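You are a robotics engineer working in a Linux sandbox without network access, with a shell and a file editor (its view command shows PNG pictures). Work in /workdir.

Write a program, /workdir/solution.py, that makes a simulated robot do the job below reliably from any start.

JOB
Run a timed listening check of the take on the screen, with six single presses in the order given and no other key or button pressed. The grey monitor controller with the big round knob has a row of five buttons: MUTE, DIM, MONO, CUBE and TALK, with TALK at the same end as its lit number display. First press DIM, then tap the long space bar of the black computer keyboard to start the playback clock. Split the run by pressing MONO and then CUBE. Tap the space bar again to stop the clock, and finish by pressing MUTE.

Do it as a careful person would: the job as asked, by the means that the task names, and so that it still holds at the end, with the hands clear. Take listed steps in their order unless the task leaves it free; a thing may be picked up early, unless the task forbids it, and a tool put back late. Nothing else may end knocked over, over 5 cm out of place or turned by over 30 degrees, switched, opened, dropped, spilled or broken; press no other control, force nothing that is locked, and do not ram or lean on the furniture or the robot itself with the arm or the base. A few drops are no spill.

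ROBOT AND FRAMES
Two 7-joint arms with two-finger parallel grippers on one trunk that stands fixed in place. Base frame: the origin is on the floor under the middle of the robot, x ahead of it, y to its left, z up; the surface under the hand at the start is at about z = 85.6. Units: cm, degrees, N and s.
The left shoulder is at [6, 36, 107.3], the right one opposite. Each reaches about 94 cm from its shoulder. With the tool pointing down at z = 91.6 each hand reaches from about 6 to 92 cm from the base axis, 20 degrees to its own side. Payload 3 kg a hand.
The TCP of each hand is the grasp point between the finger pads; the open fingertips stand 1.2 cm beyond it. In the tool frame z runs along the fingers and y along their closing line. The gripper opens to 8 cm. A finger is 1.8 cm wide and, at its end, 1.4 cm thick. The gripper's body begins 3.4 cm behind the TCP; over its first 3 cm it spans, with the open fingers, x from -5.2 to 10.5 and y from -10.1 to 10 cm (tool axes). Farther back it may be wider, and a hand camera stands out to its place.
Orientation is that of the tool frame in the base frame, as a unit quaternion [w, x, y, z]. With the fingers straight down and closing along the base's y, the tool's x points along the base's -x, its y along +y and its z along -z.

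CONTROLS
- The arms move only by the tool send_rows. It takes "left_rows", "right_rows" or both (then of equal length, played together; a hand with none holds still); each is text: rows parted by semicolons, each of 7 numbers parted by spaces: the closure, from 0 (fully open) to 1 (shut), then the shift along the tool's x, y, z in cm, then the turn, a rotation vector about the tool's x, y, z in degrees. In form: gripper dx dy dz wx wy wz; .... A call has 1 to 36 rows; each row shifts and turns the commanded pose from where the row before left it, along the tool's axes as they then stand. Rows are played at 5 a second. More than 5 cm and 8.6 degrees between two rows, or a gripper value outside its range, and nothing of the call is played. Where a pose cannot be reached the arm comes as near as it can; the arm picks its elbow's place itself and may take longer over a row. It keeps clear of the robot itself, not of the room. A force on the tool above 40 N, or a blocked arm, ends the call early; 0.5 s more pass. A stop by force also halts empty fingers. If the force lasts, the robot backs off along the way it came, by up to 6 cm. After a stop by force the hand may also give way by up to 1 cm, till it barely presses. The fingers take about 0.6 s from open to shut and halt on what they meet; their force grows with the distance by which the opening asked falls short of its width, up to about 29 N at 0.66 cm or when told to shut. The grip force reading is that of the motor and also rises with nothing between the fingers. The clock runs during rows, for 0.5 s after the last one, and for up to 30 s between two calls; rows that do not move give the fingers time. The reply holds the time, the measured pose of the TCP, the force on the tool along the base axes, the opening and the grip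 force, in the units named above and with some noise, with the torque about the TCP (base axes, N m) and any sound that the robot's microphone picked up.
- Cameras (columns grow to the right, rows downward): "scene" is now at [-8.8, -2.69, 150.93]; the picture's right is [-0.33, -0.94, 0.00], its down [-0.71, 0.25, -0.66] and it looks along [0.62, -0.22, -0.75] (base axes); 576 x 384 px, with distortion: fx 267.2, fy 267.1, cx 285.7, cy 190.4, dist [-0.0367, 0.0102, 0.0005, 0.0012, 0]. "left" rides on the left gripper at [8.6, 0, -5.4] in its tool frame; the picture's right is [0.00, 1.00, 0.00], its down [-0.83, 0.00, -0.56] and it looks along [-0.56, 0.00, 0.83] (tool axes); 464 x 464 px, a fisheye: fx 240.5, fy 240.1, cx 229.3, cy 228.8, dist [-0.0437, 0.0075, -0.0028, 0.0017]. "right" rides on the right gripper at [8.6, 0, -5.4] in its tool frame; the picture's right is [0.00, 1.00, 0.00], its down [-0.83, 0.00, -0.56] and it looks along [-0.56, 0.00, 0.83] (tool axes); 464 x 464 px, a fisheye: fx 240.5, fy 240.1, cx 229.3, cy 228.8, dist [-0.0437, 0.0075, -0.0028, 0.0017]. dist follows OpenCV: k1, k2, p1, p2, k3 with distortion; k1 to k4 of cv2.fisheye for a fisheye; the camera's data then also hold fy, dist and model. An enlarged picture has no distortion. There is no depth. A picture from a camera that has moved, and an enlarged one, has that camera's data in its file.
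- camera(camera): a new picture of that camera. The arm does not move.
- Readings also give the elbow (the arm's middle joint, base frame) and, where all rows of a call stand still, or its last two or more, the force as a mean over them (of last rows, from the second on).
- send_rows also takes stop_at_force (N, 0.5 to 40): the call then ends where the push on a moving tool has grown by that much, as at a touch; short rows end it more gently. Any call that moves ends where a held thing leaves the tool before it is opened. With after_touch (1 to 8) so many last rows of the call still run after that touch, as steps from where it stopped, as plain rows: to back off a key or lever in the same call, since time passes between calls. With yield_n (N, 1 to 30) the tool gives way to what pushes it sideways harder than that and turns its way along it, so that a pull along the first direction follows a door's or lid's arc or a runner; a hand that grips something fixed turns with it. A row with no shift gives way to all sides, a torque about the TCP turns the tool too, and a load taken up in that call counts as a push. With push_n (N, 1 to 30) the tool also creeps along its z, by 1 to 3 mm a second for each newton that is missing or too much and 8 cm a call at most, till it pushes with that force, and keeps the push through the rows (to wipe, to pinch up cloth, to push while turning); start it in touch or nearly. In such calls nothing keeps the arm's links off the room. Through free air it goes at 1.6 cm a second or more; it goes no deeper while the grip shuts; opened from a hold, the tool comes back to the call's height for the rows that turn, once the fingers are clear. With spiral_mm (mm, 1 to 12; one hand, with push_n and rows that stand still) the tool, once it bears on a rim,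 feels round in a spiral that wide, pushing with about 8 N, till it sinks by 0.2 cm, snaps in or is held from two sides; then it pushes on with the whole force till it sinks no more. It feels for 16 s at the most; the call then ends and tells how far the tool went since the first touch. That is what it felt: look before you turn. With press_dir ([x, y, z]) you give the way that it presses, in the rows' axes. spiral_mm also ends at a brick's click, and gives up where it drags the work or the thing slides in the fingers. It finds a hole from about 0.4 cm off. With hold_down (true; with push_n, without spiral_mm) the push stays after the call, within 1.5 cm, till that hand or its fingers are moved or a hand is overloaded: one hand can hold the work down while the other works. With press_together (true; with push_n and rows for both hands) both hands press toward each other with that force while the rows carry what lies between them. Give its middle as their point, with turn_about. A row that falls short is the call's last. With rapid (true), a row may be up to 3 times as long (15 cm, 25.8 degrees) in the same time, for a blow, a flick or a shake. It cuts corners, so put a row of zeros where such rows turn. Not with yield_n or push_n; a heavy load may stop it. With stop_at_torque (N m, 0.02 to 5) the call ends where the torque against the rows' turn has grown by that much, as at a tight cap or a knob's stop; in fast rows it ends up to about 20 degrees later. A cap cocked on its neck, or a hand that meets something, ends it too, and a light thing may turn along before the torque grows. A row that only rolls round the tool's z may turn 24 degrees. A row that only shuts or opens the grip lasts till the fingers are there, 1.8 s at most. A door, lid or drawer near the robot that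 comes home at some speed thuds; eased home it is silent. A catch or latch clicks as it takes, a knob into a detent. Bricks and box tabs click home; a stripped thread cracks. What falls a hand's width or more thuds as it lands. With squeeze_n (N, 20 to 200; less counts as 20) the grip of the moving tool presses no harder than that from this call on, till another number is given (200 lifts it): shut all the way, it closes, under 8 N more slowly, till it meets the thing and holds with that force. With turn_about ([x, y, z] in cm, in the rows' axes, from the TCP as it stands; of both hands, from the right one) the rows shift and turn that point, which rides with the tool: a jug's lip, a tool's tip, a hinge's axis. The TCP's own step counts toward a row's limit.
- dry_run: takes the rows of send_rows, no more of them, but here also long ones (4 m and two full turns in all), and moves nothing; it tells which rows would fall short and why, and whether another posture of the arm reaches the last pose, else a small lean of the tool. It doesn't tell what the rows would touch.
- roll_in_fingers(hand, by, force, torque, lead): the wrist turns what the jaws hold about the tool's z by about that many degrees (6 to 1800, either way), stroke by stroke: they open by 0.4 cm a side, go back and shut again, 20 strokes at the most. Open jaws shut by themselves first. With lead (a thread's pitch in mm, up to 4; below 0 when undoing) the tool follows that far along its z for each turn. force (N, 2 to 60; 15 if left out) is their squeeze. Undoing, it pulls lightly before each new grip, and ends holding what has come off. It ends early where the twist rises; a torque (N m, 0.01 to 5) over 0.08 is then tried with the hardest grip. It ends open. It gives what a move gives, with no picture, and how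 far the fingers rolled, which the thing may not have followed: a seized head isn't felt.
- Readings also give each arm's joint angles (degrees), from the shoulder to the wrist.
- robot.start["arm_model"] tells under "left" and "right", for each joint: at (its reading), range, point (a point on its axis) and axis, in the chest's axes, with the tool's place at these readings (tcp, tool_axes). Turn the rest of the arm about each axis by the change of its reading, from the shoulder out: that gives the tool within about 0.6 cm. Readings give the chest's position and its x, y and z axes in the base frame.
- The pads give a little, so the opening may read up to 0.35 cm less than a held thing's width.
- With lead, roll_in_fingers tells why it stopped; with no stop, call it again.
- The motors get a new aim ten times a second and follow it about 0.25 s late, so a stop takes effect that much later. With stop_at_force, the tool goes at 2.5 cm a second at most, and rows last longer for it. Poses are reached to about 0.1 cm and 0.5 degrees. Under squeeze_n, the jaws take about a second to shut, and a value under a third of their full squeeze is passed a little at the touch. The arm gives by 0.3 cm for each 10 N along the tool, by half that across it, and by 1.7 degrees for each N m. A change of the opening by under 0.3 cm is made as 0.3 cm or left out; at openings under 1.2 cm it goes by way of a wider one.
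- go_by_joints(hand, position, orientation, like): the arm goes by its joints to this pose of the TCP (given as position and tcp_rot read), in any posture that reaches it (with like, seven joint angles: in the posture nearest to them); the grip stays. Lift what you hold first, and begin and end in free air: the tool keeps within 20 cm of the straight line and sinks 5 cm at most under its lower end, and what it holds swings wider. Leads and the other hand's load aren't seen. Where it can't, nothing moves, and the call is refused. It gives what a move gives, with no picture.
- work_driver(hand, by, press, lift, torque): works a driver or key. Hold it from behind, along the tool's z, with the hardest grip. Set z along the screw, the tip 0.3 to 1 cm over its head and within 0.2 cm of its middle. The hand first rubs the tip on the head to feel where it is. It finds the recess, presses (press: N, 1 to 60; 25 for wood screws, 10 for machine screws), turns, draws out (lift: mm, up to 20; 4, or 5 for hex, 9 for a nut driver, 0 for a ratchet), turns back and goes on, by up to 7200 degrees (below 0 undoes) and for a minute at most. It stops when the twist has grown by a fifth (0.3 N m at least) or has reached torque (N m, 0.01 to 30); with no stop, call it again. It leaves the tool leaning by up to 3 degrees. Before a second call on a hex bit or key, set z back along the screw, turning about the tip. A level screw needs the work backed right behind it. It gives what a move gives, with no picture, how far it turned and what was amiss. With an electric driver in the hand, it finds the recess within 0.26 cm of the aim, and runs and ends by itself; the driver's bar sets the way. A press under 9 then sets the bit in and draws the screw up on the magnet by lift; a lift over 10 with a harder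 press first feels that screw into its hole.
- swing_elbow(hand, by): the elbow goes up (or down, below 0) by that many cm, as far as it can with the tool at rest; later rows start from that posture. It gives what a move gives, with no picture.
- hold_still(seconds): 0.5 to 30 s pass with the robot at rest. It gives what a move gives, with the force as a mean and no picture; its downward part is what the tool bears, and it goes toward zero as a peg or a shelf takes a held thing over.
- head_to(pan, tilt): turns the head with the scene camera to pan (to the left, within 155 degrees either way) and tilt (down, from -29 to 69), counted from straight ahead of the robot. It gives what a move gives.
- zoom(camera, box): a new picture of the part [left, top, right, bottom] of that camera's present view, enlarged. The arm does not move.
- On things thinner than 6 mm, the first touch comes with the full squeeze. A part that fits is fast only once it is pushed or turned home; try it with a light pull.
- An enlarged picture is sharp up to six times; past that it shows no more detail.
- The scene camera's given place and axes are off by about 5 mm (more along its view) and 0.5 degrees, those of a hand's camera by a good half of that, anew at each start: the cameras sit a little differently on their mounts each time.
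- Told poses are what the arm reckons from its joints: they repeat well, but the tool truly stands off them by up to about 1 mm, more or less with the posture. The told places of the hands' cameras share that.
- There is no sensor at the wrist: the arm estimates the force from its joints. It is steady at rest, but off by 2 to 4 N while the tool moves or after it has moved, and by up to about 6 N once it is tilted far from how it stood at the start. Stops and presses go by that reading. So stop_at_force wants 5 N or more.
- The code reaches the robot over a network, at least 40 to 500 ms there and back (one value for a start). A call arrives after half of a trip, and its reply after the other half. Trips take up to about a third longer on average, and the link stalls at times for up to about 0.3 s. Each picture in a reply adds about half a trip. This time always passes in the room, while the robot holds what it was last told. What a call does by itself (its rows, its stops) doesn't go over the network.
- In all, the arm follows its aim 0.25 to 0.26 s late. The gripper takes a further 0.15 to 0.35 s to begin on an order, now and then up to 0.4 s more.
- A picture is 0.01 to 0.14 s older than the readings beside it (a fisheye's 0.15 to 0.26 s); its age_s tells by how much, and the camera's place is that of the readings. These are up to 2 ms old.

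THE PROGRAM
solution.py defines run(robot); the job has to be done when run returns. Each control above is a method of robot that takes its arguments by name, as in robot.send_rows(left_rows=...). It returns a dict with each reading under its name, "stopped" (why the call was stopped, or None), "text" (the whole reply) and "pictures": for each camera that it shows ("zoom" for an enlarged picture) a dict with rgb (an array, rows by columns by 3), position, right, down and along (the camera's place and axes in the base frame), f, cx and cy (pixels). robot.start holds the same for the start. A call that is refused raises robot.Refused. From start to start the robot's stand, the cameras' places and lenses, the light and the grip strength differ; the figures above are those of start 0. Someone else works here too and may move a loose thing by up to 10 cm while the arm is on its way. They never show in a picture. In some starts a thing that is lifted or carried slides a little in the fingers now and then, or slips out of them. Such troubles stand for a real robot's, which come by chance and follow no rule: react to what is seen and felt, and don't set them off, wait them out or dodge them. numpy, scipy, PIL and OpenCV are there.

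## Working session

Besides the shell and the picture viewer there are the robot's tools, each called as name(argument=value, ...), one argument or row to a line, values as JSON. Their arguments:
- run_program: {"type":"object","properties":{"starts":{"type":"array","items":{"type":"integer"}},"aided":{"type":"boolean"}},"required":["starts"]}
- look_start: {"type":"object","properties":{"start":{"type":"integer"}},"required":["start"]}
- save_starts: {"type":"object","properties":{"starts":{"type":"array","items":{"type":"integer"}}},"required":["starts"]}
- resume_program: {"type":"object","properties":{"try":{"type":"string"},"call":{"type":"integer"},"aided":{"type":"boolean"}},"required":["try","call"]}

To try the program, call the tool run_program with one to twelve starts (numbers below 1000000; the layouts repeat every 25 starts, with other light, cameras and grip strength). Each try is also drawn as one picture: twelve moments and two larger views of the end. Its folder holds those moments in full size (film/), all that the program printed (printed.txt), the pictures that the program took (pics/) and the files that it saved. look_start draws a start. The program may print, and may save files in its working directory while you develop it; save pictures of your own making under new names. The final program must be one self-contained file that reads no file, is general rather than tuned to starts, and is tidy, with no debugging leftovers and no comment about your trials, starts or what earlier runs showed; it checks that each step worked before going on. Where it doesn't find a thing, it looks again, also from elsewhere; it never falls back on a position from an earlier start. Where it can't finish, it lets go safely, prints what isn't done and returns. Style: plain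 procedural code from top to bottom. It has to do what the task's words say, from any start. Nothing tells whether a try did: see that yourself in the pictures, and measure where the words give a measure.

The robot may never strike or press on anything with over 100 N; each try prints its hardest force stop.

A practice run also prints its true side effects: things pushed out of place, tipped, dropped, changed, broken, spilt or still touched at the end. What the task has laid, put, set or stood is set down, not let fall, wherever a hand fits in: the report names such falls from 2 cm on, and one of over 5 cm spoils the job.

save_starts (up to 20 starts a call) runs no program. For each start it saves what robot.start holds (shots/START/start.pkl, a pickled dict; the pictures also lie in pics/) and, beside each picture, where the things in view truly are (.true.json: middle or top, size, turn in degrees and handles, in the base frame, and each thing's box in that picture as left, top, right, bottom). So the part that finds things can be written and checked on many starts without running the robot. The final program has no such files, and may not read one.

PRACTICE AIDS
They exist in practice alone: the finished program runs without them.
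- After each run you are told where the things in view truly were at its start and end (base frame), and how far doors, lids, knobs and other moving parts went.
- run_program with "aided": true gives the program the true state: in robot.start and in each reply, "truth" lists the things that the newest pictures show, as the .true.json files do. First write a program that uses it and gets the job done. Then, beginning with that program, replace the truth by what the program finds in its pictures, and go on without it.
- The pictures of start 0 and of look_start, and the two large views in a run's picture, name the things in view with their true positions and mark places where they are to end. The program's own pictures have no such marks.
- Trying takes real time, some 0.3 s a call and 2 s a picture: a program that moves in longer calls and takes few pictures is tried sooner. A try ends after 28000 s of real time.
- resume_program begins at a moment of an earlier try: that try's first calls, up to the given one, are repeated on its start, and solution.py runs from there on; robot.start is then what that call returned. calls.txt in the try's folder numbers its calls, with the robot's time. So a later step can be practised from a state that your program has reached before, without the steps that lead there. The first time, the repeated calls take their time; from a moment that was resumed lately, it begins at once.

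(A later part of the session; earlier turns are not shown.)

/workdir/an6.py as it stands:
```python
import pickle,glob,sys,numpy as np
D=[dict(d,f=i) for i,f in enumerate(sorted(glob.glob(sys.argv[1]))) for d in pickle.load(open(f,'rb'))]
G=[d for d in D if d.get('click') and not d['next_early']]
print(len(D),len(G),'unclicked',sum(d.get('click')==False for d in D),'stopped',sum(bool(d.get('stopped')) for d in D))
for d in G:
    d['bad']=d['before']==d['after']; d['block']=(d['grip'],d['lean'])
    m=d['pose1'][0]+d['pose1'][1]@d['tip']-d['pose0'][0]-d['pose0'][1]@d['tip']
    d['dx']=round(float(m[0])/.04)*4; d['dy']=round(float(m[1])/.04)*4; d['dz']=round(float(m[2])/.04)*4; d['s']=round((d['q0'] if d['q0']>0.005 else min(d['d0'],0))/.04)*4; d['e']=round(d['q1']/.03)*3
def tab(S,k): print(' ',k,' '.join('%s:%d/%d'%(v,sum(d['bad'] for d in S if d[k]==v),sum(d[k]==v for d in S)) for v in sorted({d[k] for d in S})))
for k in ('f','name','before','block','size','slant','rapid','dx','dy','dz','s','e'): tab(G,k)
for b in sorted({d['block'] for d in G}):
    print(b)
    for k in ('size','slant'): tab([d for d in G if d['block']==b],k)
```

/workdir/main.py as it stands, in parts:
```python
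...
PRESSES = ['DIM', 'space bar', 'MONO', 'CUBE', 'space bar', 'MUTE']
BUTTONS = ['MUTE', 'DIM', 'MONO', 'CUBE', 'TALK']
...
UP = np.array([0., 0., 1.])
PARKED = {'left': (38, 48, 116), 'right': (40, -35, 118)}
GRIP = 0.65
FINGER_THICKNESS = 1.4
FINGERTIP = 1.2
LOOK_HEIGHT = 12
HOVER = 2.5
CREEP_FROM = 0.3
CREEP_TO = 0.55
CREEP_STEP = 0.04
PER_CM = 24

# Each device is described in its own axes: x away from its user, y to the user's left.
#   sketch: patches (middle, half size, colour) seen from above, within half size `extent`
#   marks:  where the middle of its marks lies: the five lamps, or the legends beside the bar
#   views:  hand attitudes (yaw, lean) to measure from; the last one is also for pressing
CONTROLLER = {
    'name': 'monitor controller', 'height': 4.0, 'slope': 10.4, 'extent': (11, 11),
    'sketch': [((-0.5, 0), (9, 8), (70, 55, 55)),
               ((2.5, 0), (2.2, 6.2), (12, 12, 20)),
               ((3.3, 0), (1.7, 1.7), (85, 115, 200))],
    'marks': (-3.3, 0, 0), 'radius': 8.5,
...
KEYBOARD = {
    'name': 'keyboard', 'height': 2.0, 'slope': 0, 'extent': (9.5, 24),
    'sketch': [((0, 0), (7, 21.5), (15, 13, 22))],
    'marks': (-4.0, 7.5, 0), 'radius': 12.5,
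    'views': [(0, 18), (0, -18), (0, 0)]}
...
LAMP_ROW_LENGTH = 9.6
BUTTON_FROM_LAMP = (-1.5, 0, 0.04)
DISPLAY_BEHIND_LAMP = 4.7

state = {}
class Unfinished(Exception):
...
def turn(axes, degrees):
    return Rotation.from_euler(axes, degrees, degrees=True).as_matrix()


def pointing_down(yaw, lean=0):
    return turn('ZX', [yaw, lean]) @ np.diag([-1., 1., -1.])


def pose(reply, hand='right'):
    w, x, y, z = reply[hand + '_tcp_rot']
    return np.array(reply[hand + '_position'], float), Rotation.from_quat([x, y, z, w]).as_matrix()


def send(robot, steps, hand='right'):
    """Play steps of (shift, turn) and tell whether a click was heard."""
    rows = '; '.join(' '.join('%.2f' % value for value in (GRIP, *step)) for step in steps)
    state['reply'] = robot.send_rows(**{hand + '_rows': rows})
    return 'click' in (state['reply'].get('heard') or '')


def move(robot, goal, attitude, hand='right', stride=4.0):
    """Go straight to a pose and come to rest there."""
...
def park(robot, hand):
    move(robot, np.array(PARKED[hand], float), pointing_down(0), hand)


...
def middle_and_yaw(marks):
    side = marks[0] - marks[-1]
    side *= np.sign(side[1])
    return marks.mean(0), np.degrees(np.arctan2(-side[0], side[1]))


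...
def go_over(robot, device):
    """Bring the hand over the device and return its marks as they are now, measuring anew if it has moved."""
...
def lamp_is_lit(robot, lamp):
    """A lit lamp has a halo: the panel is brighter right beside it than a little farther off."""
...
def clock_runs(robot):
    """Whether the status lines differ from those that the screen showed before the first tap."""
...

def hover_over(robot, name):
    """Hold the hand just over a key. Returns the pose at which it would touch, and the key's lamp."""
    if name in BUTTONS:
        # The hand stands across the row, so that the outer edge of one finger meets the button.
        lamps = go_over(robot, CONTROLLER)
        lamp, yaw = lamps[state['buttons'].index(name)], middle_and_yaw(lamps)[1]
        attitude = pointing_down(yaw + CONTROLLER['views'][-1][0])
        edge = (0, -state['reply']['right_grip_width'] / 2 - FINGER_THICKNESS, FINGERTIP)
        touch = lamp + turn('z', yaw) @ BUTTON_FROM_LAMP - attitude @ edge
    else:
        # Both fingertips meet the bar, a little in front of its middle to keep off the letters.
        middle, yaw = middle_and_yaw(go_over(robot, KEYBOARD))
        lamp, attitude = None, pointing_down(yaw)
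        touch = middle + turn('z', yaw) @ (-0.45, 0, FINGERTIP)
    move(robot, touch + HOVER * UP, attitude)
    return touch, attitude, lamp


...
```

run_program(
  starts=[0,1,2,3,4,5],
  aided=true,
)

```text
start 0: the program ran to its end; ended at 4116 s after 4732 calls; force stops 0; side effects: none; picture: runs/039_start0/film.png
truly, at the start (base frame, cm): dim button middle [36.7, 6.3, 89.4], slid to -0.0 (shut 0.0, open 0.2); Space key middle [53.7, -24.0, 87.3], slid to -0.0 (shut 0.0, open 0.3); mono button middle [36.7, 3.9, 89.4], slid to -0.0 (shut 0.0, open 0.2); cube button middle [36.7, 1.5, 89.4], slid to -0.0 (shut 0.0, open 0.2); mute button middle [36.7, 8.7, 89.4], slid to -0.0 (shut 0.0, open 0.2); upper equaliser input knob middle [74.5, -15.5, 109.4], turned to 0.0 degrees (shut -135.0, open 135.0); power sequencer amp button middle [75.2, 20.6, 108.8], slid to -0.0 (shut 0.0, open 0.2); power sequencer valve button middle [75.2, 22.7, 108.8], slid to -0.0 (shut 0.0, open 0.2); upper equaliser gain knob middle [74.5, -23.7, 109.5], turned to -68.0 degrees (shut -135.0, open 135.0); power sequencer rack button middle [75.2, 24.8, 108.8], slid to -0.0 (shut 0.0, open 0.2); upper equaliser line button middle [75.2, -18.5, 108.8], slid to -0.0 (shut 0.0, open 0.2); upper equaliser phase button middle [75.2, -20.2, 108.8], slid to -0.0 (shut 0.0, open 0.2); power sequencer desk button middle [75.2, 26.9, 108.8], slid to -0.0 (shut 0.0, open 0.2); lower equaliser input knob middle [74.5, -15.5, 105.2], turned to -68.0 degrees (shut -135.0, open 135.0); lower equaliser gain knob middle [74.5, -23.7, 105.1], turned to 0.0 degrees (shut -135.0, open 135.0); upper equaliser low knob middle [74.5, -27.7, 109.4], turned to 0.0 degrees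 (shut -135.0, open 135.0)
truly, at the end (base frame, cm): dim button middle [36.7, 6.3, 89.4], slid to -0.0 (shut 0.0, open 0.2); Space key middle [53.7, -24.0, 87.3], slid to -0.0 (shut 0.0, open 0.3); mono button middle [36.7, 3.9, 89.4], slid to -0.0 (shut 0.0, open 0.2); cube button middle [36.7, 1.5, 89.4], slid to -0.0 (shut 0.0, open 0.2); mute button middle [36.7, 8.7, 89.4], slid to -0.0 (shut 0.0, open 0.2); main volume knob middle [42.8, 4.3, 91.2], turned to -68.0 degrees (shut -135.0, open 135.0); talk button middle [36.7, -0.9, 89.4], slid to -0.0 (shut 0.0, open 0.2); monitor controller middle [42.1, 3.9, 88.5], turned -90.0 degrees; pick tin middle [42.5, 19.5, 86.7], turned -90.0 degrees; guitar pick middle [39.0, 46.7, 85.7], turned 10.0 degrees; front valve middle [60.5, 44.3, 94.7], turned -90.0 degrees; spare valve middle [51.3, 32.7, 91.7], turned -86.0 degrees; valve stand middle [51.5, 30.0, 87.0], turned -86.0 degrees; Ctrl key middle [53.4, -12.3, 87.3], slid to -0.0 (shut 0.0, open 0.3); Fn key middle [53.4, -14.6, 87.3], slid to -0.0 (shut 0.0, open 0.3); Shift key middle [55.3, -13.1, 87.3], slid to -0.0 (shut 0.0, open 0.3)
truly, parts that move: dim button slides from 0 (shut) to 2 (open) mm: -0 at the start, -0 to 2 on the way, -0 at the end; Space key slides from 0 (shut) to 3 (open) mm: -0 at the start, -0 to -0 on the way, -0 at the end; mono button slides from 0 (shut) to 2 (open) mm: -0 at the start, -0 to 2 on the way, -0 at the end; cube button slides from 0 (shut) to 2 (open) mm: -0 at the start, -0 to 2 on the way, -0 at the end; mute button slides from 0 (shut) to 2 (open) mm: -0 at the start, -0 to 2 on the way, -0 at the end; upper equaliser input knob turns from -135 (shut) to 135 (open) degrees: 0 at the start, 0 to 0 on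 the way, 0 at the end; power sequencer amp button slides from 0 (shut) to 2 (open) mm: -0 at the start, -0 to -0 on the way, -0 at the end; power sequencer valve button slides from 0 (shut) to 2 (open) mm: -0 at the start, -0 to -0 on the way, -0 at the end
1520 1397 379

start 1: the program ran to its end; ended at 5030 s after 4778 calls; force stops 0; side effects: none; picture: runs/039_start1/film.png
truly, at the start (base frame, cm): dim button middle [41.7, 11.3, 89.4], slid to -0.0 (shut 0.0, open 0.2); Space key middle [58.7, -19.0, 87.3], slid to -0.0 (shut 0.0, open 0.3); mono button middle [41.7, 8.9, 89.4], slid to -0.0 (shut 0.0, open 0.2); cube button middle [41.7, 6.5, 89.4], slid to -0.0 (shut 0.0, open 0.2); mute button middle [41.7, 13.7, 89.4], slid to -0.0 (shut 0.0, open 0.2); upper equaliser input knob middle [79.5, -10.5, 109.4], turned to 0.0 degrees (shut -135.0, open 135.0); upper equaliser gain knob middle [79.5, -18.7, 109.5], turned to -68.0 degrees (shut -135.0, open 135.0); upper equaliser phase button middle [80.2, -15.2, 108.8], slid to -0.0 (shut 0.0, open 0.2); upper equaliser line button middle [80.2, -13.5, 108.8], slid to -0.0 (shut 0.0, open 0.2); upper equaliser low knob middle [79.5, -22.7, 109.4], turned to 0.0 degrees (shut -135.0, open 135.0); lower equaliser input knob middle [79.5, -10.5, 105.2], turned to -68.0 degrees (shut -135.0, open 135.0); lower equaliser gain knob middle [79.5, -18.7, 105.1], turned to 0.0 degrees (shut -135.0, open 135.0); lower equaliser phase button middle [80.2, -15.2, 104.6], slid to -0.0 (shut 0.0, open 0.2); lower equaliser low knob middle [79.5, -22.7, 105.1], turned to 68.0 degrees (shut -135.0, open 135.0); upper equaliser mid knob middle [79.5, -26.7, 109.4], turned to 0.0 degrees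 (shut -135.0, open 135.0); main volume knob middle [47.9, 9.3, 91.2], turned to -68.0 degrees (shut -135.0, open 135.0)
truly, at the end (base frame, cm): dim button middle [41.7, 11.3, 89.4], slid to -0.0 (shut 0.0, open 0.2); Space key middle [58.7, -19.0, 87.3], slid to -0.0 (shut 0.0, open 0.3); mono button middle [41.7, 8.9, 89.4], slid to -0.0 (shut 0.0, open 0.2); cube button middle [41.7, 6.5, 89.4], slid to -0.0 (shut 0.0, open 0.2); mute button middle [41.7, 13.7, 89.4], slid to -0.0 (shut 0.0, open 0.2); main volume knob middle [47.8, 9.3, 91.2], turned to -68.0 degrees (shut -135.0, open 135.0); talk button middle [41.7, 4.1, 89.4], slid to -0.0 (shut 0.0, open 0.2); monitor controller middle [47.1, 8.9, 88.5], turned -90.0 degrees; pick tin middle [47.5, 24.5, 86.7], turned -90.0 degrees; guitar pick middle [44.0, 51.7, 85.7], turned 10.0 degrees; spare valve middle [56.3, 37.7, 91.7], turned -86.0 degrees; valve stand middle [56.5, 35.0, 87.0], turned -86.0 degrees; front valve middle [65.5, 49.3, 94.7], turned -90.0 degrees; Ctrl key middle [58.4, -7.3, 87.3], slid to -0.0 (shut 0.0, open 0.3); Fn key middle [58.4, -9.6, 87.3], slid to -0.0 (shut 0.0, open 0.3); Shift key middle [60.3, -8.1, 87.3], slid to -0.0 (shut 0.0, open 0.3)
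truly, parts that move: dim button slides from 0 (shut) to 2 (open) mm: -0 at the start, -0 to 2 on the way, -0 at the end; Space key slides from 0 (shut) to 3 (open) mm: -0 at the start, -0 to -0 on the way, -0 at the end; mono button slides from 0 (shut) to 2 (open) mm: -0 at the start, -0 to 2 on the way, -0 at the end; cube button slides from 0 (shut) to 2 (open) mm: -0 at the start, -0 to 2 on the way, -0 at the end; mute button slides from 0 (shut) to 2 (open) mm: -0 at the start, -0 to 2 on the way, -0 at the end; upper equaliser input knob turns from -135 (shut) to 135 (open) degrees: 0 at the start, 0 to 0 on the way, 0 at the end; upper equaliser gain knob turns from -135 (shut) to 135 (open) degrees: -68 at the start, -68 to -68 on the way, -68 at the end; upper equaliser phase button slides from 0 (shut) to 2 (open) mm: -0 at the start, -0 to -0 on the way, -0 at the end
1520 1408 2

start 2: the program ran to its end; ended at 4341 s after 4774 calls; force stops 0; side effects: none; picture: runs/039_start2/film.png
truly, at the start (base frame, cm): dim button middle [36.7, 11.3, 89.4], slid to -0.0 (shut 0.0, open 0.2); Space key middle [53.7, -19.0, 87.3], slid to -0.0 (shut 0.0, open 0.3); mono button middle [36.7, 8.9, 89.4], slid to -0.0 (shut 0.0, open 0.2); cube button middle [36.7, 6.5, 89.4], slid to -0.0 (shut 0.0, open 0.2); mute button middle [36.7, 13.7, 89.4], slid to -0.0 (shut 0.0, open 0.2); power sequencer valve button middle [75.2, 27.8, 108.8], slid to -0.0 (shut 0.0, open 0.2); power sequencer rack button middle [75.2, 29.9, 108.8], slid to -0.0 (shut 0.0, open 0.2); power sequencer amp button middle [75.2, 25.7, 108.8], slid to -0.0 (shut 0.0, open 0.2); power sequencer desk button middle [75.2, 32.0, 108.8], slid to -0.0 (shut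 0.0, open 0.2); power sequencer main button middle [75.2, 34.1, 108.8], slid to -0.0 (shut 0.0, open 0.2); audio interface pad button middle [75.2, 33.0, 105.7], slid to -0.0 (shut 0.0, open 0.2); audio interface tone button middle [75.2, 34.7, 105.7], slid to -0.0 (shut 0.0, open 0.2); audio interface meter button middle [75.2, 33.0, 103.8], slid to -0.0 (shut 0.0, open 0.2); audio interface link button middle [75.2, 34.7, 103.8], slid to -0.0 (shut 0.0, open 0.2); audio interface gain knob middle [74.5, 37.4, 105.0], turned to 0.0 degrees (shut -135.0, open 135.0); upper preamp trim knob middle [74.5, 34.0, 100.3], turned to 0.0 degrees (shut -135.0, open 135.0)
truly, at the end (base frame, cm): dim button middle [36.7, 11.3, 89.4], slid to -0.0 (shut 0.0, open 0.2); Space key middle [53.7, -19.0, 87.3], slid to -0.0 (shut 0.0, open 0.3); mono button middle [36.7, 8.9, 89.4], slid to -0.0 (shut 0.0, open 0.2); cube button middle [36.7, 6.5, 89.4], slid to -0.0 (shut 0.0, open 0.2); mute button middle [36.7, 13.7, 89.4], slid to -0.0 (shut 0.0, open 0.2); main volume knob middle [42.8, 9.3, 91.2], turned to -68.0 degrees (shut -135.0, open 135.0); talk button middle [36.7, 4.1, 89.4], slid to -0.0 (shut 0.0, open 0.2); monitor controller middle [42.1, 8.9, 88.5], turned -90.0 degrees; pick tin middle [42.5, 24.5, 86.7], turned -90.0 degrees; spare valve middle [51.3, 37.7, 91.7], turned -86.0 degrees; guitar pick middle [39.0, 51.7, 85.7], turned 10.0 degrees; front valve middle [60.5, 49.3, 94.7], turned -90.0 degrees; valve stand middle [51.5, 35.0, 87.0], turned -86.0 degrees; Ctrl key middle [53.4, -7.2, 87.3], slid to -0.0 (shut 0.0, open 0.3); Fn key middle [53.4, -9.6, 87.3], slid to -0.0 (shut 0.0, open 0.3); valve amplifier volume knob middle [62.5, 44.7, 88.4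], turned to -135.0 degrees (shut -135.0, open 135.0)
truly, parts that move: dim button slides from 0 (shut) to 2 (open) mm: -0 at the start, -0 to 2 on the way, -0 at the end; Space key slides from 0 (shut) to 3 (open) mm: -0 at the start, -0 to -0 on the way, -0 at the end; mono button slides from 0 (shut) to 2 (open) mm: -0 at the start, -0 to 2 on the way, -0 at the end; cube button slides from 0 (shut) to 2 (open) mm: -0 at the start, -0 to 2 on the way, -0 at the end; mute button slides from 0 (shut) to 2 (open) mm: -0 at the start, -0 to 2 on the way, -0 at the end; power sequencer valve button slides from 0 (shut) to 2 (open) mm: -0 at the start, -0 to -0 on the way, -0 at the end; power sequencer rack button slides from 0 (shut) to 2 (open) mm: -0 at the start, -0 to -0 on the way, -0 at the end; power sequencer amp button slides from 0 (shut) to 2 (open) mm: -0 at the start, -0 to -0 on the way, -0 at the end
1520 1424 245

start 3: the program ran to its end; ended at 4534 s after 4792 calls; force stops 0; side effects: none; picture: runs/039_start3/film.png
truly, at the start (base frame, cm): dim button middle [36.7, 6.3, 89.4], slid to -0.0 (shut 0.0, open 0.2); Space key middle [53.7, -24.0, 87.3], slid to -0.0 (shut 0.0, open 0.3); mono button middle [36.7, 3.9, 89.4], slid to -0.0 (shut 0.0, open 0.2); cube button middle [36.7, 1.5, 89.4], slid to -0.0 (shut 0.0, open 0.2); mute button middle [36.7, 8.7, 89.4], slid to -0.0 (shut 0.0, open 0.2); power sequencer rack button middle [75.2, 24.8, 108.8], slid to -0.0 (shut 0.0, open 0.2); power sequencer desk button middle [75.2, 26.9, 108.8], slid to -0.0 (shut 0.0, open 0.2); power sequencer valve button middle [75.2, 22.7, 108.8], slid to -0.0 (shut 0.0, open 0.2); power sequencer main button middle [75.2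, 29.0, 108.8], slid to -0.0 (shut 0.0, open 0.2); audio interface pad button middle [75.2, 27.9, 105.7], slid to -0.0 (shut 0.0, open 0.2); power sequencer amp button middle [75.2, 20.6, 108.8], slid to -0.0 (shut 0.0, open 0.2); audio interface tone button middle [75.2, 29.6, 105.7], slid to -0.0 (shut 0.0, open 0.2); audio interface meter button middle [75.2, 27.9, 103.8], slid to -0.0 (shut 0.0, open 0.2); audio interface link button middle [75.2, 29.6, 103.8], slid to -0.0 (shut 0.0, open 0.2); audio interface gain knob middle [74.5, 32.4, 105.0], turned to 0.0 degrees (shut -135.0, open 135.0); upper preamp trim knob middle [74.5, 29.0, 100.3], turned to 0.0 degrees (shut -135.0, open 135.0)
truly, at the end (base frame, cm): dim button middle [36.7, 6.3, 89.4], slid to -0.0 (shut 0.0, open 0.2); Space key middle [53.7, -24.0, 87.3], slid to -0.0 (shut 0.0, open 0.3); mono button middle [36.7, 3.9, 89.4], slid to -0.0 (shut 0.0, open 0.2); cube button middle [36.7, 1.5, 89.4], slid to -0.0 (shut 0.0, open 0.2); mute button middle [36.7, 8.7, 89.4], slid to -0.0 (shut 0.0, open 0.2); main volume knob middle [42.8, 4.3, 91.2], turned to -68.0 degrees (shut -135.0, open 135.0); talk button middle [36.7, -0.9, 89.4], slid to -0.0 (shut 0.0, open 0.2); monitor controller middle [42.1, 3.9, 88.5], turned -90.0 degrees; pick tin middle [42.5, 19.5, 86.7], turned -90.0 degrees; guitar pick middle [39.0, 46.7, 85.7], turned 10.0 degrees; front valve middle [60.5, 44.3, 94.7], turned -90.0 degrees; spare valve middle [51.3, 32.7, 91.7], turned -86.0 degrees; valve stand middle [51.5, 30.0, 87.0], turned -86.0 degrees; Ctrl key middle [53.4, -12.3, 87.3], slid to -0.0 (shut 0.0, open 0.3); valve amplifier middle [65.0, 47.1, 92.1], turned -90.0 degrees; Fn key middle [53.4,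 -14.6, 87.3], slid to -0.0 (shut 0.0, open 0.3)
truly, parts that move: dim button slides from 0 (shut) to 2 (open) mm: -0 at the start, -0 to 2 on the way, -0 at the end; Space key slides from 0 (shut) to 3 (open) mm: -0 at the start, -0 to -0 on the way, -0 at the end; mono button slides from 0 (shut) to 2 (open) mm: -0 at the start, -0 to 2 on the way, -0 at the end; cube button slides from 0 (shut) to 2 (open) mm: -0 at the start, -0 to 2 on the way, -0 at the end; mute button slides from 0 (shut) to 2 (open) mm: -0 at the start, -0 to 2 on the way, -0 at the end; power sequencer rack button slides from 0 (shut) to 2 (open) mm: -0 at the start, -0 to -0 on the way, -0 at the end; power sequencer desk button slides from 0 (shut) to 2 (open) mm: -0 at the start, -0 to -0 on the way, -0 at the end; power sequencer valve button slides from 0 (shut) to 2 (open) mm: -0 at the start, -0 to -0 on the way, -0 at the end
1520 1441 14

start 4: the program ran to its end; ended at 4291 s after 4750 calls; force stops 0; side effects: none; picture: runs/039_start4/film.png
truly, at the start (base frame, cm): dim button middle [41.7, 11.3, 89.4], slid to -0.0 (shut 0.0, open 0.2); Space key middle [58.7, -19.0, 87.3], slid to -0.0 (shut 0.0, open 0.3); mono button middle [41.7, 8.9, 89.4], slid to -0.0 (shut 0.0, open 0.2); cube button middle [41.7, 6.5, 89.4], slid to -0.0 (shut 0.0, open 0.2); mute button middle [41.7, 13.7, 89.4], slid to -0.0 (shut 0.0, open 0.2); spare valve middle [56.3, 37.7, 91.7], turned -86.0 degrees; valve stand middle [56.5, 35.0, 87.0], turned -86.0 degrees; power sequencer desk button middle [80.2, 31.9, 108.8], slid to -0.0 (shut 0.0, open 0.2); power sequencer rack button middle [80.2, 29.8, 108.8], slid to -0.0 (shut 0.0, open 0.2); power sequencer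 main button middle [80.2, 34.0, 108.8], slid to -0.0 (shut 0.0, open 0.2); power sequencer valve button middle [80.2, 27.7, 108.8], slid to -0.0 (shut 0.0, open 0.2); audio interface pad button middle [80.2, 32.9, 105.7], slid to -0.0 (shut 0.0, open 0.2); power sequencer amp button middle [80.2, 25.6, 108.8], slid to -0.0 (shut 0.0, open 0.2); audio interface tone button middle [80.2, 34.6, 105.7], slid to -0.0 (shut 0.0, open 0.2); audio interface gain knob middle [79.5, 37.4, 105.0], turned to 0.0 degrees (shut -135.0, open 135.0); audio interface meter button middle [80.2, 32.9, 103.8], slid to -0.0 (shut 0.0, open 0.2)
truly, at the end (base frame, cm): dim button middle [41.7, 11.3, 89.4], slid to -0.0 (shut 0.0, open 0.2); Space key middle [58.7, -19.0, 87.3], slid to -0.0 (shut 0.0, open 0.3); mono button middle [41.7, 8.9, 89.4], slid to -0.0 (shut 0.0, open 0.2); cube button middle [41.7, 6.5, 89.4], slid to -0.0 (shut 0.0, open 0.2); mute button middle [41.7, 13.7, 89.4], slid to -0.0 (shut 0.0, open 0.2); main volume knob middle [47.8, 9.3, 91.2], turned to -68.0 degrees (shut -135.0, open 135.0); talk button middle [41.7, 4.1, 89.4], slid to -0.0 (shut 0.0, open 0.2); monitor controller middle [47.1, 8.9, 88.5], turned -90.0 degrees; pick tin middle [47.5, 24.5, 86.7], turned -90.0 degrees; guitar pick middle [44.0, 51.7, 85.7], turned 10.0 degrees; spare valve middle [56.3, 37.7, 91.7], turned -86.0 degrees; valve stand middle [56.5, 35.0, 87.0], turned -86.0 degrees; front valve middle [65.5, 49.3, 94.7], turned -90.0 degrees; Ctrl key middle [58.4, -7.3, 87.3], slid to -0.0 (shut 0.0, open 0.3); Fn key middle [58.4, -9.6, 87.3], slid to -0.0 (shut 0.0, open 0.3); Shift key middle [60.3, -8.1, 87.3], slid to -0.0 (shut 0.0, open 0.3)
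truly, parts that move: dim button slides from 0 (shut) to 2 (open) mm: -0 at the start, -0 to 2 on the way, -0 at the end; Space key slides from 0 (shut) to 3 (open) mm: -0 at the start, -0 to -0 on the way, -0 at the end; mono button slides from 0 (shut) to 2 (open) mm: -0 at the start, -0 to 2 on the way, -0 at the end; cube button slides from 0 (shut) to 2 (open) mm: -0 at the start, -0 to 2 on the way, -0 at the end; mute button slides from 0 (shut) to 2 (open) mm: -0 at the start, -0 to 2 on the way, -0 at the end; power sequencer desk button slides from 0 (shut) to 2 (open) mm: -0 at the start, -0 to -0 on the way, -0 at the end; power sequencer rack button slides from 0 (shut) to 2 (open) mm: -0 at the start, -0 to -0 on the way, -0 at the end; power sequencer main button slides from 0 (shut) to 2 (open) mm: -0 at the start, -0 to -0 on the way, -0 at the end
1520 1384 4

start 5: the program ran to its end; ended at 4805 s after 4772 calls; force stops 0; side effects: none; picture: runs/039_start5/film.png
truly, at the start (base frame, cm): dim button middle [36.7, 11.3, 89.4], slid to -0.0 (shut 0.0, open 0.2); Space key middle [53.7, -19.0, 87.3], slid to -0.0 (shut 0.0, open 0.3); mono button middle [36.7, 8.9, 89.4], slid to -0.0 (shut 0.0, open 0.2); cube button middle [36.7, 6.5, 89.4], slid to -0.0 (shut 0.0, open 0.2); mute button middle [36.7, 13.7, 89.4], slid to -0.0 (shut 0.0, open 0.2); upper equaliser low knob middle [74.5, -22.7, 109.4], turned to 0.0 degrees (shut -135.0, open 135.0); upper equaliser mid knob middle [74.5, -26.7, 109.4], turned to 0.0 degrees (shut -135.0, open 135.0); upper equaliser gain knob middle [74.5, -18.7, 109.5], turned to -68.0 degrees (shut -135.0, open 135.0); lower equaliser low knob middle [74.5, -22.7, 105.1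], turned to 68.0 degrees (shut -135.0, open 135.0); lower equaliser mid knob middle [74.5, -26.7, 105.1], turned to 0.0 degrees (shut -135.0, open 135.0); lower equaliser gain knob middle [74.5, -18.7, 105.1], turned to 0.0 degrees (shut -135.0, open 135.0); upper equaliser high knob middle [74.5, -30.7, 109.4], turned to 0.0 degrees (shut -135.0, open 135.0); lower equaliser high knob middle [74.5, -30.7, 105.2], turned to -68.0 degrees (shut -135.0, open 135.0); upper equaliser phase button middle [75.2, -15.2, 108.8], slid to -0.0 (shut 0.0, open 0.2); compressor link button middle [75.2, -23.8, 100.6], slid to -0.0 (shut 0.0, open 0.2); left compressor output knob middle [74.5, -19.8, 100.6], turned to 40.0 degrees (shut -135.0, open 135.0)
truly, at the end (base frame, cm): dim button middle [36.7, 11.3, 89.4], slid to -0.0 (shut 0.0, open 0.2); Space key middle [53.7, -19.0, 87.3], slid to -0.0 (shut 0.0, open 0.3); mono button middle [36.7, 8.9, 89.4], slid to -0.0 (shut 0.0, open 0.2); cube button middle [36.7, 6.5, 89.4], slid to -0.0 (shut 0.0, open 0.2); mute button middle [36.7, 13.7, 89.4], slid to -0.0 (shut 0.0, open 0.2); main volume knob middle [42.8, 9.3, 91.2], turned to -68.0 degrees (shut -135.0, open 135.0); talk button middle [36.7, 4.1, 89.4], slid to -0.0 (shut 0.0, open 0.2); monitor controller middle [42.1, 8.9, 88.5], turned -90.0 degrees; pick tin middle [42.5, 24.5, 86.7], turned -90.0 degrees; spare valve middle [51.3, 37.7, 91.7], turned -86.0 degrees; guitar pick middle [39.0, 51.7, 85.7], turned 10.0 degrees; front valve middle [60.5, 49.3, 94.7], turned -90.0 degrees; valve stand middle [51.5, 35.0, 87.0], turned -86.0 degrees; Ctrl key middle [53.4, -7.3, 87.3], slid to -0.0 (shut 0.0, open 0.3); Fn key middle [53.4, -9.6, 87.3], slid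 to -0.0 (shut 0.0, open 0.3); valve amplifier volume knob middle [62.5, 44.7, 88.4], turned to -135.0 degrees (shut -135.0, open 135.0)
truly, parts that move: dim button slides from 0 (shut) to 2 (open) mm: -0 at the start, -0 to 2 on the way, -0 at the end; Space key slides from 0 (shut) to 3 (open) mm: -0 at the start, -0 to -0 on the way, -0 at the end; mono button slides from 0 (shut) to 2 (open) mm: -0 at the start, -0 to 2 on the way, -0 at the end; cube button slides from 0 (shut) to 2 (open) mm: -0 at the start, -0 to 2 on the way, -0 at the end; mute button slides from 0 (shut) to 2 (open) mm: -0 at the start, -0 to 2 on the way, -0 at the end; upper equaliser low knob turns from -135 (shut) to 135 (open) degrees: 0 at the start, 0 to 0 on the way, 0 at the end; upper equaliser mid knob turns from -135 (shut) to 135 (open) degrees: 0 at the start, 0 to 0 on the way, 0 at the end; upper equaliser gain knob turns from -135 (shut) to 135 (open) degrees: -68 at the start, -68 to -68 on the way, -68 at the end
1520 1402 19
```

```bash
cd /workdir; python an6.py 'runs/039_start*/phase.pkl' | grep -v -E '^  (dz|rapid|before) '
```

```text
9120 8456 unclicked 145 stopped 0
  f 0:379/1397 1:2/1408 2:245/1424 3:14/1441 4:4/1384 5:19/1402
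  name CUBE:164/2146 DIM:148/2113 MONO:182/2104 MUTE:169/2093
  block (0.65, (-40, 0, 0)):294/2149 (0.65, (0, 0, -18)):12/2152 (1.0, (-60, 0, 0)):344/2059 (1.0, (-40, 0, 0)):13/2096
  size 0.2:338/4216 0.3:325/4240
  slant 2:217/2833 10:215/2849 18:231/2774
  dx -8:1/1 -4:3/26 0:87/1287 4:420/5398 8:128/1601 12:24/137 16:0/6
  dy -8:2/11 -4:71/922 0:490/6460 4:92/1023 8:7/34 12:1/6
  s -20:0/1 -16:1/12 -12:20/204 -8:67/1000 -4:242/3185 0:221/2751 4:91/1096 8:21/207
  e 3:1/3 6:13/104 9:45/581 12:97/1361 15:119/1638 18:120/1485 21:268/3284
(0.65, (-40, 0, 0))
  size 0.2:144/1082 0.3:150/1067
  slant 2:97/695 10:102/740 18:95/714
(0.65, (0, 0, -18))
  size 0.2:9/1068 0.3:3/1084
  slant 2:3/752 10:2/729 18:7/671
(1.0, (-60, 0, 0))
  size 0.2:176/1063 0.3:168/996
  slant 2:117/694 10:104/677 18:123/688
(1.0, (-40, 0, 0))
  size 0.2:9/1003 0.3:4/1093
  slant 2:0/692 10:7/703 18:6/701
```

```bash
cd /workdir && cat >> an6.py <<'E'
print('by start')
clean=[]
for b in sorted({d['block'] for d in G}):
    S=[d for d in G if d['block']==b]
    print(b); tab(S,'f')
    for f in sorted({d['f'] for d in S}):
        T=[d for d in S if d['f']==f]
        if np.mean([d['bad'] for d in T])<0.1: clean+=T
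print('clean')
for k in ('block','size','slant','s','e','dx','dy'): tab(clean,k)
for sz in (.2,.3):
    print(sz)
    for k in ('block','slant','s'): tab([d for d in clean if d['size']==sz],k)
print({(d['f'],d['block']):round(float(d['zero']),2) for d in G if d['name']=='DIM'})
E
python an6.py 'runs/039_start*/phase.pkl' | sed -n '/by start/,$p'
```

```text
by start
(0.65, (-40, 0, 0))
  f 0:183/368 1:0/346 2:98/358 3:1/368 4:0/351 5:12/358
(0.65, (0, 0, -18))
  f 0:3/356 1:1/357 2:2/368 3:6/369 4:0/352 5:0/350
(1.0, (-60, 0, 0))
  f 0:188/336 1:0/356 2:145/350 3:2/346 4:4/326 5:5/345
(1.0, (-40, 0, 0))
  f 0:5/337 1:1/349 2:0/348 3:5/358 4:0/355 5:2/349
clean
  block (0.65, (-40, 0, 0)):13/1423 (0.65, (0, 0, -18)):12/2152 (1.0, (-60, 0, 0)):11/1373 (1.0, (-40, 0, 0)):13/2096
  size 0.2:32/3495 0.3:17/3549
  slant 2:6/2368 10:18/2389 18:25/2287
  s -20:0/1 -16:1/10 -12:6/174 -8:4/847 -4:21/2677 0:8/2244 4:5/916 8:4/175
  e 3:1/3 6:2/84 9:6/486 12:6/1139 15:10/1350 18:9/1247 21:15/2735
  dx -4:2/22 0:6/1081 4:20/4510 8:12/1321 12:9/104 16:0/6
  dy -8:1/9 -4:9/783 0:30/5393 4:4/823 8:4/30 12:1/6
0.2
  block (0.65, (-40, 0, 0)):7/724 (0.65, (0, 0, -18)):9/1068 (1.0, (-60, 0, 0)):7/700 (1.0, (-40, 0, 0)):9/1003
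  slant 2:4/1187 10:13/1168 18:15/1140
  s -16:1/3 -12:2/68 -8:3/401 -4:17/1343 0:5/1100 4:2/473 8:2/107
0.3
  block (0.65, (-40, 0, 0)):6/699 (0.65, (0, 0, -18)):3/1084 (1.0, (-60, 0, 0)):4/673 (1.0, (-40, 0, 0)):4/1093
  slant 2:2/1181 10:5/1221 18:10/1147
  s -20:0/1 -16:0/7 -12:4/106 -8:1/446 -4:4/1334 0:3/1144 4:3/443 8:2/68
{(0, (1.0, (-40, 0, 0))): -0.12, (0, (0.65, (-40, 0, 0))): -0.15, (0, (0.65, (0, 0, -18))): -0.13, (0, (1.0, (-60, 0, 0))): -0.12, (1, (1.0, (-40, 0, 0))): 0.05, (1, (0.65, (-40, 0, 0))): 0.03, (1, (0.65, (0, 0, -18))): 0.05, (1, (1.0, (-60, 0, 0))): 0.06, (2, (1.0, (-40, 0, 0))): 0.04, (2, (0.65, (-40, 0, 0))): 0.01, (2, (0.65, (0, 0, -18))): 0.03, (2, (1.0, (-60, 0, 0))): 0.03, (3, (1.0, (-40, 0, 0))): 0.06, (3, (0.65, (-40, 0, 0))): 0.07, (3, (0.65, (0, 0, -18))): 0.07, (3, (1.0, (-60, 0, 0))): 0.07, (4, (1.0, (-40, 0, 0))): 0.02, (4, (0.65, (-40, 0, 0))): 0.01, (4, (0.65, (0, 0, -18))): -0.02, (4, (1.0, (-60, 0, 0))): 0.01, (5, (1.0, (-40, 0, 0))): 0.06, (5, (0.65, (-40, 0, 0))): 0.04, (5, (0.65, (0, 0, -18))): 0.04, (5, (1.0, (-60, 0, 0))): 0.05}
```

```bash
cd /workdir && ls runs/039_start0/pics | grep png | wc -l; python - <<'E'
import glob,cv2,numpy as np
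rows=[]
for s in (0,2,5):
    F=sorted(glob.glob('runs/039_start%d/pics/*.png'%s),key=lambda f:int(f.split('/')[-1].split('_')[0]))
    F=[f for f in F if 'zoom' in f]
    print(len(F),F[20])
    rows.append(np.hstack([cv2.resize(cv2.imread(F[i]),(150,150)) for i in (30,31,130,131,230,231,330,331)]))
cv2.imwrite('lampviews.png',np.vstack(rows))
E
```

```text
1549
1545 runs/039_start0/pics/081_zoom.png
1545 runs/039_start2/pics/083_zoom.png
1545 runs/039_start5/pics/084_zoom.png
```

View /workdir/lampviews.png

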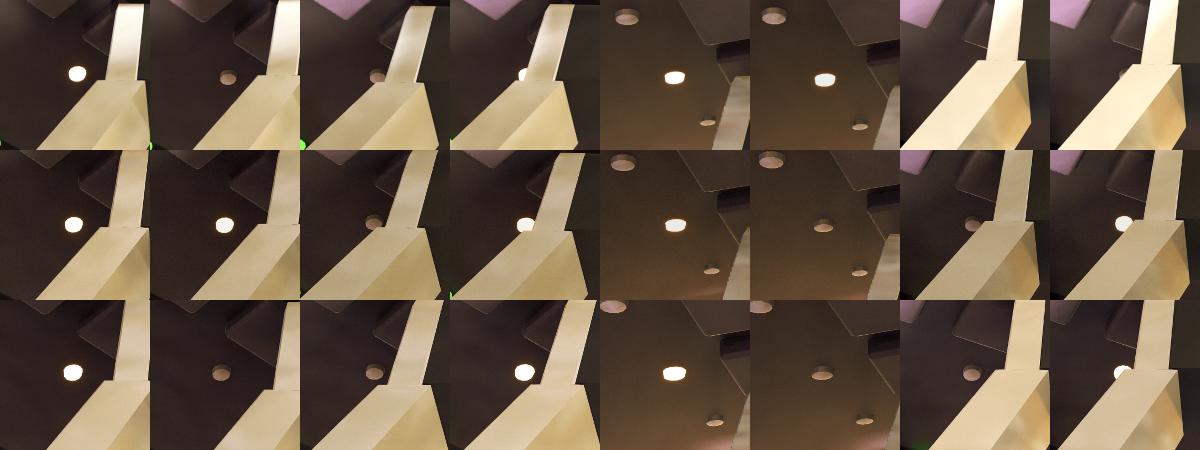

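```bash
cd /workdir && python - <<'E'
s=open('main_v1.py').read()
s=s.replace("""GRIP = 0.65
FINGER_THICKNESS = 1.4
FINGERTIP = 1.2
LOOK_HEIGHT = 12
HOVER = 2.5
CREEP_FROM = 0.3
CREEP_TO = 0.55
CREEP_STEP = 0.04
PER_CM = 24
""","""GRIP = 0.65
FINGER_WIDTH = 1.8
FINGER_THICKNESS = 1.4
FINGERTIP = 1.2
LOOK_HEIGHT = 12
HOVER = 2.5
PER_CM = 24

# A stroke, in cm below the top of the key: fine steps down to it, then firm ones until it clicks.
CREEP_FROM, PRESS_FROM, PRESS_TO = -0.35, -0.08, 0.55
FINE_STEP, FIRM_STEP = 0.1, 0.3
FORCE_LIMIT = 12
""")
s=s.replace("the last one is also for pressing","the last one is used again before each press")
s=s.replace("""BUTTON_FROM_LAMP = (-1.5, 0, 0.04)
""","""BUTTON_FROM_LAMP = (-1.5, 0, 0.02)
BAR_FROM_LEGENDS = (-0.45, 0, 0.08)
""")
s=s.replace("'%.2f' % value","'%.3f' % value")
a=s.index('def hover_over')
s=s[:a]+'''def find_key(robot, name):
    """Look at a key: the pose at which the hand would touch it, the way to press it, and its lamp."""
    if name in BUTTONS:
        # One corner of one finger meets the sloping button, and presses a little into the slope.
        lamps = go_over(robot, CONTROLLER)
        lamp, yaw = lamps[state['buttons'].index(name)], middle_and_yaw(lamps)[1]
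        top = lamp + turn('z', yaw) @ BUTTON_FROM_LAMP
        tip = (-FINGER_WIDTH / 2, -state['reply']['right_grip_width'] / 2 - FINGER_THICKNESS, FINGERTIP)
        attitude, way = pointing_down(yaw + 50), turn('ZY', [yaw, -2.5]) @ -UP
    else:
        # Both fingertips meet the bar, a little in front of its middle to keep off the letters.
        middle, yaw = middle_and_yaw(go_over(robot, KEYBOARD))
        lamp, top, tip = None, middle + turn('z', yaw) @ BAR_FROM_LEGENDS, (0, 0, FINGERTIP)
        attitude, way = pointing_down(yaw), -UP
    return {'touch': top - attitude @ tip, 'attitude': attitude, 'way': way,
            'lamp': lamp, 'view': pose(state['reply'])[1]}


def switched_on(robot, key):
    """Hold the hand just over the key and read the key's lamp, or for the space bar the screen."""
    move(robot, key['touch'] + HOVER * UP, key['view'])
    return clock_runs(robot) if key['lamp'] is None else lamp_is_lit(robot, key['lamp'])


def stroke(robot, key):
    """Sink step by step until the key clicks, then lift straight off. Tells whether it clicked."""
    clicked = move(robot, key['touch'] - CREEP_FROM * UP, key['attitude'], stride=0.6)
    free_force = state['reply']['right_wrist_force'][2]
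    for _ in range(10):
        reply = state['reply']
        depth = key['touch'][2] - reply['right_position'][2]
        force = reply['right_wrist_force'][2] - free_force
        if clicked or reply['stopped'] or depth > PRESS_TO or force > FORCE_LIMIT:
            break
        step = FINE_STEP if depth < PRESS_FROM else FIRM_STEP
        clicked = send(robot, [(*(step * key['way'] @ key['attitude']), 0, 0, 0)])
    return send(robot, [(0, 0, -HOVER, 0, 0, 0)]) or clicked


def press(robot, name):
    """Press a key and see that it has acted. It is pressed again only if two looks show no change."""
    key = find_key(robot, name)
    before = switched_on(robot, key)
    for _ in range(3):
        clicked = stroke(robot, key)
        if switched_on(robot, key) != before:
            return
        key = find_key(robot, name)
        if switched_on(robot, key) != before:
            return
        if clicked:
            print('Not a clean single press: %s clicked, but nothing changed.' % name)
    raise Unfinished('%s did not respond' % name)


def run(robot):
    state.clear()
    state.update(reply=robot.start, mount_error=np.zeros(6))
    done = 0
    try:
        park(robot, 'left')
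        for name in PRESSES:
            press(robot, name)
            done += 1
        print('Pressed in order: %s.' % ', '.join(PRESSES))
    except (Unfinished, robot.Refused) as trouble:
        print('Stopped because %s. Not done: %s.' % (trouble, ', '.join(PRESSES[done:])))
    send(robot, [(0, 0, -3, 0, 0, 0)] * 5)
'''
open('main.py','w').write(s)
E
cat > dev_real.py <<'E'

import pickle
def run(robot):
    state.clear()
    state.update(reply=robot.start, mount_error=np.zeros(6))
    park(robot, 'left')
    rng = np.random.default_rng(int(robot.start['left_position'][0] * 100))
    data = []
    trace = []
    class P:
        def __getattr__(self, n):
            if n != 'send_rows': return getattr(robot, n)
            def g(**kw):
                r = robot.send_rows(**kw)
                q = ([t['now'] for t in r['truth'] if t['name'] == part] + [-1])[0]
                trace.append((r['right_position'][2], q, r.get('heard'), r['stopped'], r['right_wrist_force'][2]))
                return r
            return g
    for name in ['DIM', 'space bar', 'MONO', 'CUBE', 'MUTE']:
        part = name.lower() + ' button' if name in BUTTONS else 'Space key'
        key = find_key(robot, name)
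        before = switched_on(robot, key)
        for rep in range(N * (1 if name in BUTTONS else 2)):
            k = dict(key, touch=key['touch'] + rng.uniform(-1, 1, 3) * [.1, .15, .03])
            trace.clear()
            clicked = stroke(P(), k)
            after = switched_on(robot, k)
            data.append(dict(name=name, clicked=clicked, before=before, after=after, z=k['touch'][2], trace=list(trace)))
            before = after
        pickle.dump(data, open('real.pkl', 'wb'))
    send(robot, [(0, 0, -3, 0, 0, 0)] * 5)
    print(len(data), [d['name'] for d in data if d['before'] == d['after']])
N = 70
E
cp main.py solution.py
```

```text
(no output)
```

run_program(
  starts=[0,7],
)

```text
start 0: the program ran to its end; ended at 123 s after 110 calls; force stops 0; side effects: none; picture: runs/040_start0/film.png
truly, at the start (base frame, cm): dim button middle [36.7, 6.3, 89.4], slid to -0.0 (shut 0.0, open 0.2); Space key middle [53.7, -24.0, 87.3], slid to -0.0 (shut 0.0, open 0.3); mono button middle [36.7, 3.9, 89.4], slid to -0.0 (shut 0.0, open 0.2); cube button middle [36.7, 1.5, 89.4], slid to -0.0 (shut 0.0, open 0.2); mute button middle [36.7, 8.7, 89.4], slid to -0.0 (shut 0.0, open 0.2); upper equaliser input knob middle [74.5, -15.5, 109.4], turned to 0.0 degrees (shut -135.0, open 135.0); power sequencer amp button middle [75.2, 20.6, 108.8], slid to -0.0 (shut 0.0, open 0.2); power sequencer valve button middle [75.2, 22.7, 108.8], slid to -0.0 (shut 0.0, open 0.2); upper equaliser gain knob middle [74.5, -23.7, 109.5], turned to -68.0 degrees (shut -135.0, open 135.0); power sequencer rack button middle [75.2, 24.8, 108.8], slid to -0.0 (shut 0.0, open 0.2); upper equaliser line button middle [75.2, -18.5, 108.8], slid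 to -0.0 (shut 0.0, open 0.2); upper equaliser phase button middle [75.2, -20.2, 108.8], slid to -0.0 (shut 0.0, open 0.2); power sequencer desk button middle [75.2, 26.9, 108.8], slid to -0.0 (shut 0.0, open 0.2); lower equaliser input knob middle [74.5, -15.5, 105.2], turned to -68.0 degrees (shut -135.0, open 135.0); lower equaliser gain knob middle [74.5, -23.7, 105.1], turned to 0.0 degrees (shut -135.0, open 135.0); upper equaliser low knob middle [74.5, -27.7, 109.4], turned to 0.0 degrees (shut -135.0, open 135.0)
truly, at the end (base frame, cm): dim button middle [36.7, 6.3, 89.4], slid to -0.0 (shut 0.0, open 0.2); Space key middle [53.7, -24.0, 87.3], slid to -0.0 (shut 0.0, open 0.3); mono button middle [36.7, 3.9, 89.4], slid to -0.0 (shut 0.0, open 0.2); cube button middle [36.7, 1.5, 89.4], slid to -0.0 (shut 0.0, open 0.2); mute button middle [36.7, 8.7, 89.4], slid to -0.0 (shut 0.0, open 0.2); main volume knob middle [42.8, 4.3, 91.2], turned to -68.0 degrees (shut -135.0, open 135.0); talk button middle [36.7, -0.9, 89.4], slid to -0.0 (shut 0.0, open 0.2); monitor controller middle [42.1, 3.9, 88.5], turned -90.0 degrees; pick tin middle [42.5, 19.5, 86.7], turned -90.0 degrees; guitar pick middle [39.0, 46.7, 85.7], turned 10.0 degrees; front valve middle [60.5, 44.3, 94.7], turned -90.0 degrees; spare valve middle [51.3, 32.7, 91.7], turned -86.0 degrees; valve stand middle [51.5, 30.0, 87.0], turned -86.0 degrees; Ctrl key middle [53.4, -12.3, 87.3], slid to -0.0 (shut 0.0, open 0.3); valve amplifier middle [65.0, 47.1, 92.1], turned -90.0 degrees; Fn key middle [53.4, -14.6, 87.3], slid to -0.0 (shut 0.0, open 0.3)
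truly, parts that move: dim button slides from 0 (shut) to 2 (open) mm: -0 at the start, -0 to 2 on the way, -0 at the end; Space key slides from 0 (shut) to 3 (open) mm: -0 at the start, -0 to 1.6 on the way, -0 at the end; mono button slides from 0 (shut) to 2 (open) mm: -0 at the start, -0 to 2 on the way, -0 at the end; cube button slides from 0 (shut) to 2 (open) mm: -0 at the start, -0 to 2 on the way, -0 at the end; mute button slides from 0 (shut) to 2 (open) mm: -0 at the start, -0 to 2 on the way, -0 at the end; upper equaliser input knob turns from -135 (shut) to 135 (open) degrees: 0 at the start, 0 to 0 on the way, 0 at the end; power sequencer amp button slides from 0 (shut) to 2 (open) mm: -0 at the start, -0 to -0 on the way, -0 at the end; power sequencer valve button slides from 0 (shut) to 2 (open) mm: -0 at the start, -0 to -0 on the way, -0 at the end
Pressed in order: DIM, space bar, MONO, CUBE, space bar, MUTE.

start 7: the program ran to its end; ended at 146 s after 102 calls; force stops 0; side effects: none; picture: runs/040_start7/film.png
truly, at the start (base frame, cm): dim button middle [41.7, 11.3, 89.4], slid to -0.0 (shut 0.0, open 0.2); Space key middle [58.7, -19.0, 87.3], slid to -0.0 (shut 0.0, open 0.3); mono button middle [41.7, 8.9, 89.4], slid to -0.0 (shut 0.0, open 0.2); cube button middle [41.7, 6.5, 89.4], slid to -0.0 (shut 0.0, open 0.2); mute button middle [41.7, 13.7, 89.4], slid to -0.0 (shut 0.0, open 0.2); spare valve middle [56.3, 37.7, 91.7], turned -86.0 degrees; power sequencer desk button middle [80.2, 31.9, 108.8], slid to -0.0 (shut 0.0, open 0.2); power sequencer rack button middle [80.2, 29.8, 108.8], slid to -0.0 (shut 0.0, open 0.2); power sequencer main button middle [80.2, 34.0, 108.8], slid to -0.0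 (shut 0.0, open 0.2); power sequencer valve button middle [80.2, 27.7, 108.8], slid to -0.0 (shut 0.0, open 0.2); audio interface pad button middle [80.2, 32.9, 105.7], slid to -0.0 (shut 0.0, open 0.2); audio interface tone button middle [80.2, 34.6, 105.7], slid to -0.0 (shut 0.0, open 0.2); valve stand middle [56.5, 35.0, 87.0], turned -86.0 degrees; audio interface gain knob middle [79.5, 37.4, 105.0], turned to 0.0 degrees (shut -135.0, open 135.0); power sequencer amp button middle [80.2, 25.6, 108.8], slid to -0.0 (shut 0.0, open 0.2); audio interface meter button middle [80.2, 32.9, 103.8], slid to -0.0 (shut 0.0, open 0.2)
truly, at the end (base frame, cm): dim button middle [41.7, 11.3, 89.4], slid to -0.0 (shut 0.0, open 0.2); Space key middle [58.7, -19.0, 87.3], slid to -0.0 (shut 0.0, open 0.3); mono button middle [41.7, 8.9, 89.4], slid to -0.0 (shut 0.0, open 0.2); cube button middle [41.7, 6.5, 89.4], slid to -0.0 (shut 0.0, open 0.2); mute button middle [41.7, 13.7, 89.4], slid to -0.0 (shut 0.0, open 0.2); main volume knob middle [47.8, 9.3, 91.2], turned to -68.0 degrees (shut -135.0, open 135.0); talk button middle [41.7, 4.1, 89.4], slid to -0.0 (shut 0.0, open 0.2); monitor controller middle [47.1, 8.9, 88.5], turned -90.0 degrees; pick tin middle [47.5, 24.5, 86.7], turned -90.0 degrees; guitar pick middle [44.0, 51.7, 85.7], turned 10.0 degrees; spare valve middle [56.3, 37.7, 91.7], turned -86.0 degrees; valve stand middle [56.5, 35.0, 87.0], turned -86.0 degrees; front valve middle [65.5, 49.3, 94.7], turned -90.0 degrees; Ctrl key middle [58.4, -7.3, 87.3], slid to -0.0 (shut 0.0, open 0.3); Fn key middle [58.4, -9.6, 87.3], slid to -0.0 (shut 0.0, open 0.3); Shift key middle [60.3, -8.1, 87.3], slid to -0.0 (shut 0.0, open 0.3)
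truly, parts that move: dim button slides from 0 (shut) to 2 (open) mm: -0 at the start, -0 to 2 on the way, -0 at the end; Space key slides from 0 (shut) to 3 (open) mm: -0 at the start, -0 to 2.7 on the way, -0 at the end; mono button slides from 0 (shut) to 2 (open) mm: -0 at the start, -0 to 1.9 on the way, -0 at the end; cube button slides from 0 (shut) to 2 (open) mm: -0 at the start, -0 to 1.5 on the way, -0 at the end; mute button slides from 0 (shut) to 2 (open) mm: -0 at the start, -0 to 1.6 on the way, -0 at the end; power sequencer desk button slides from 0 (shut) to 2 (open) mm: -0 at the start, -0 to -0 on the way, -0 at the end; power sequencer rack button slides from 0 (shut) to 2 (open) mm: -0 at the start, -0 to -0 on the way, -0 at the end; power sequencer main button slides from 0 (shut) to 2 (open) mm: -0 at the start, -0 to -0 on the way, -0 at the end
Pressed in order: DIM, space bar, MONO, CUBE, space bar, MUTE.
```

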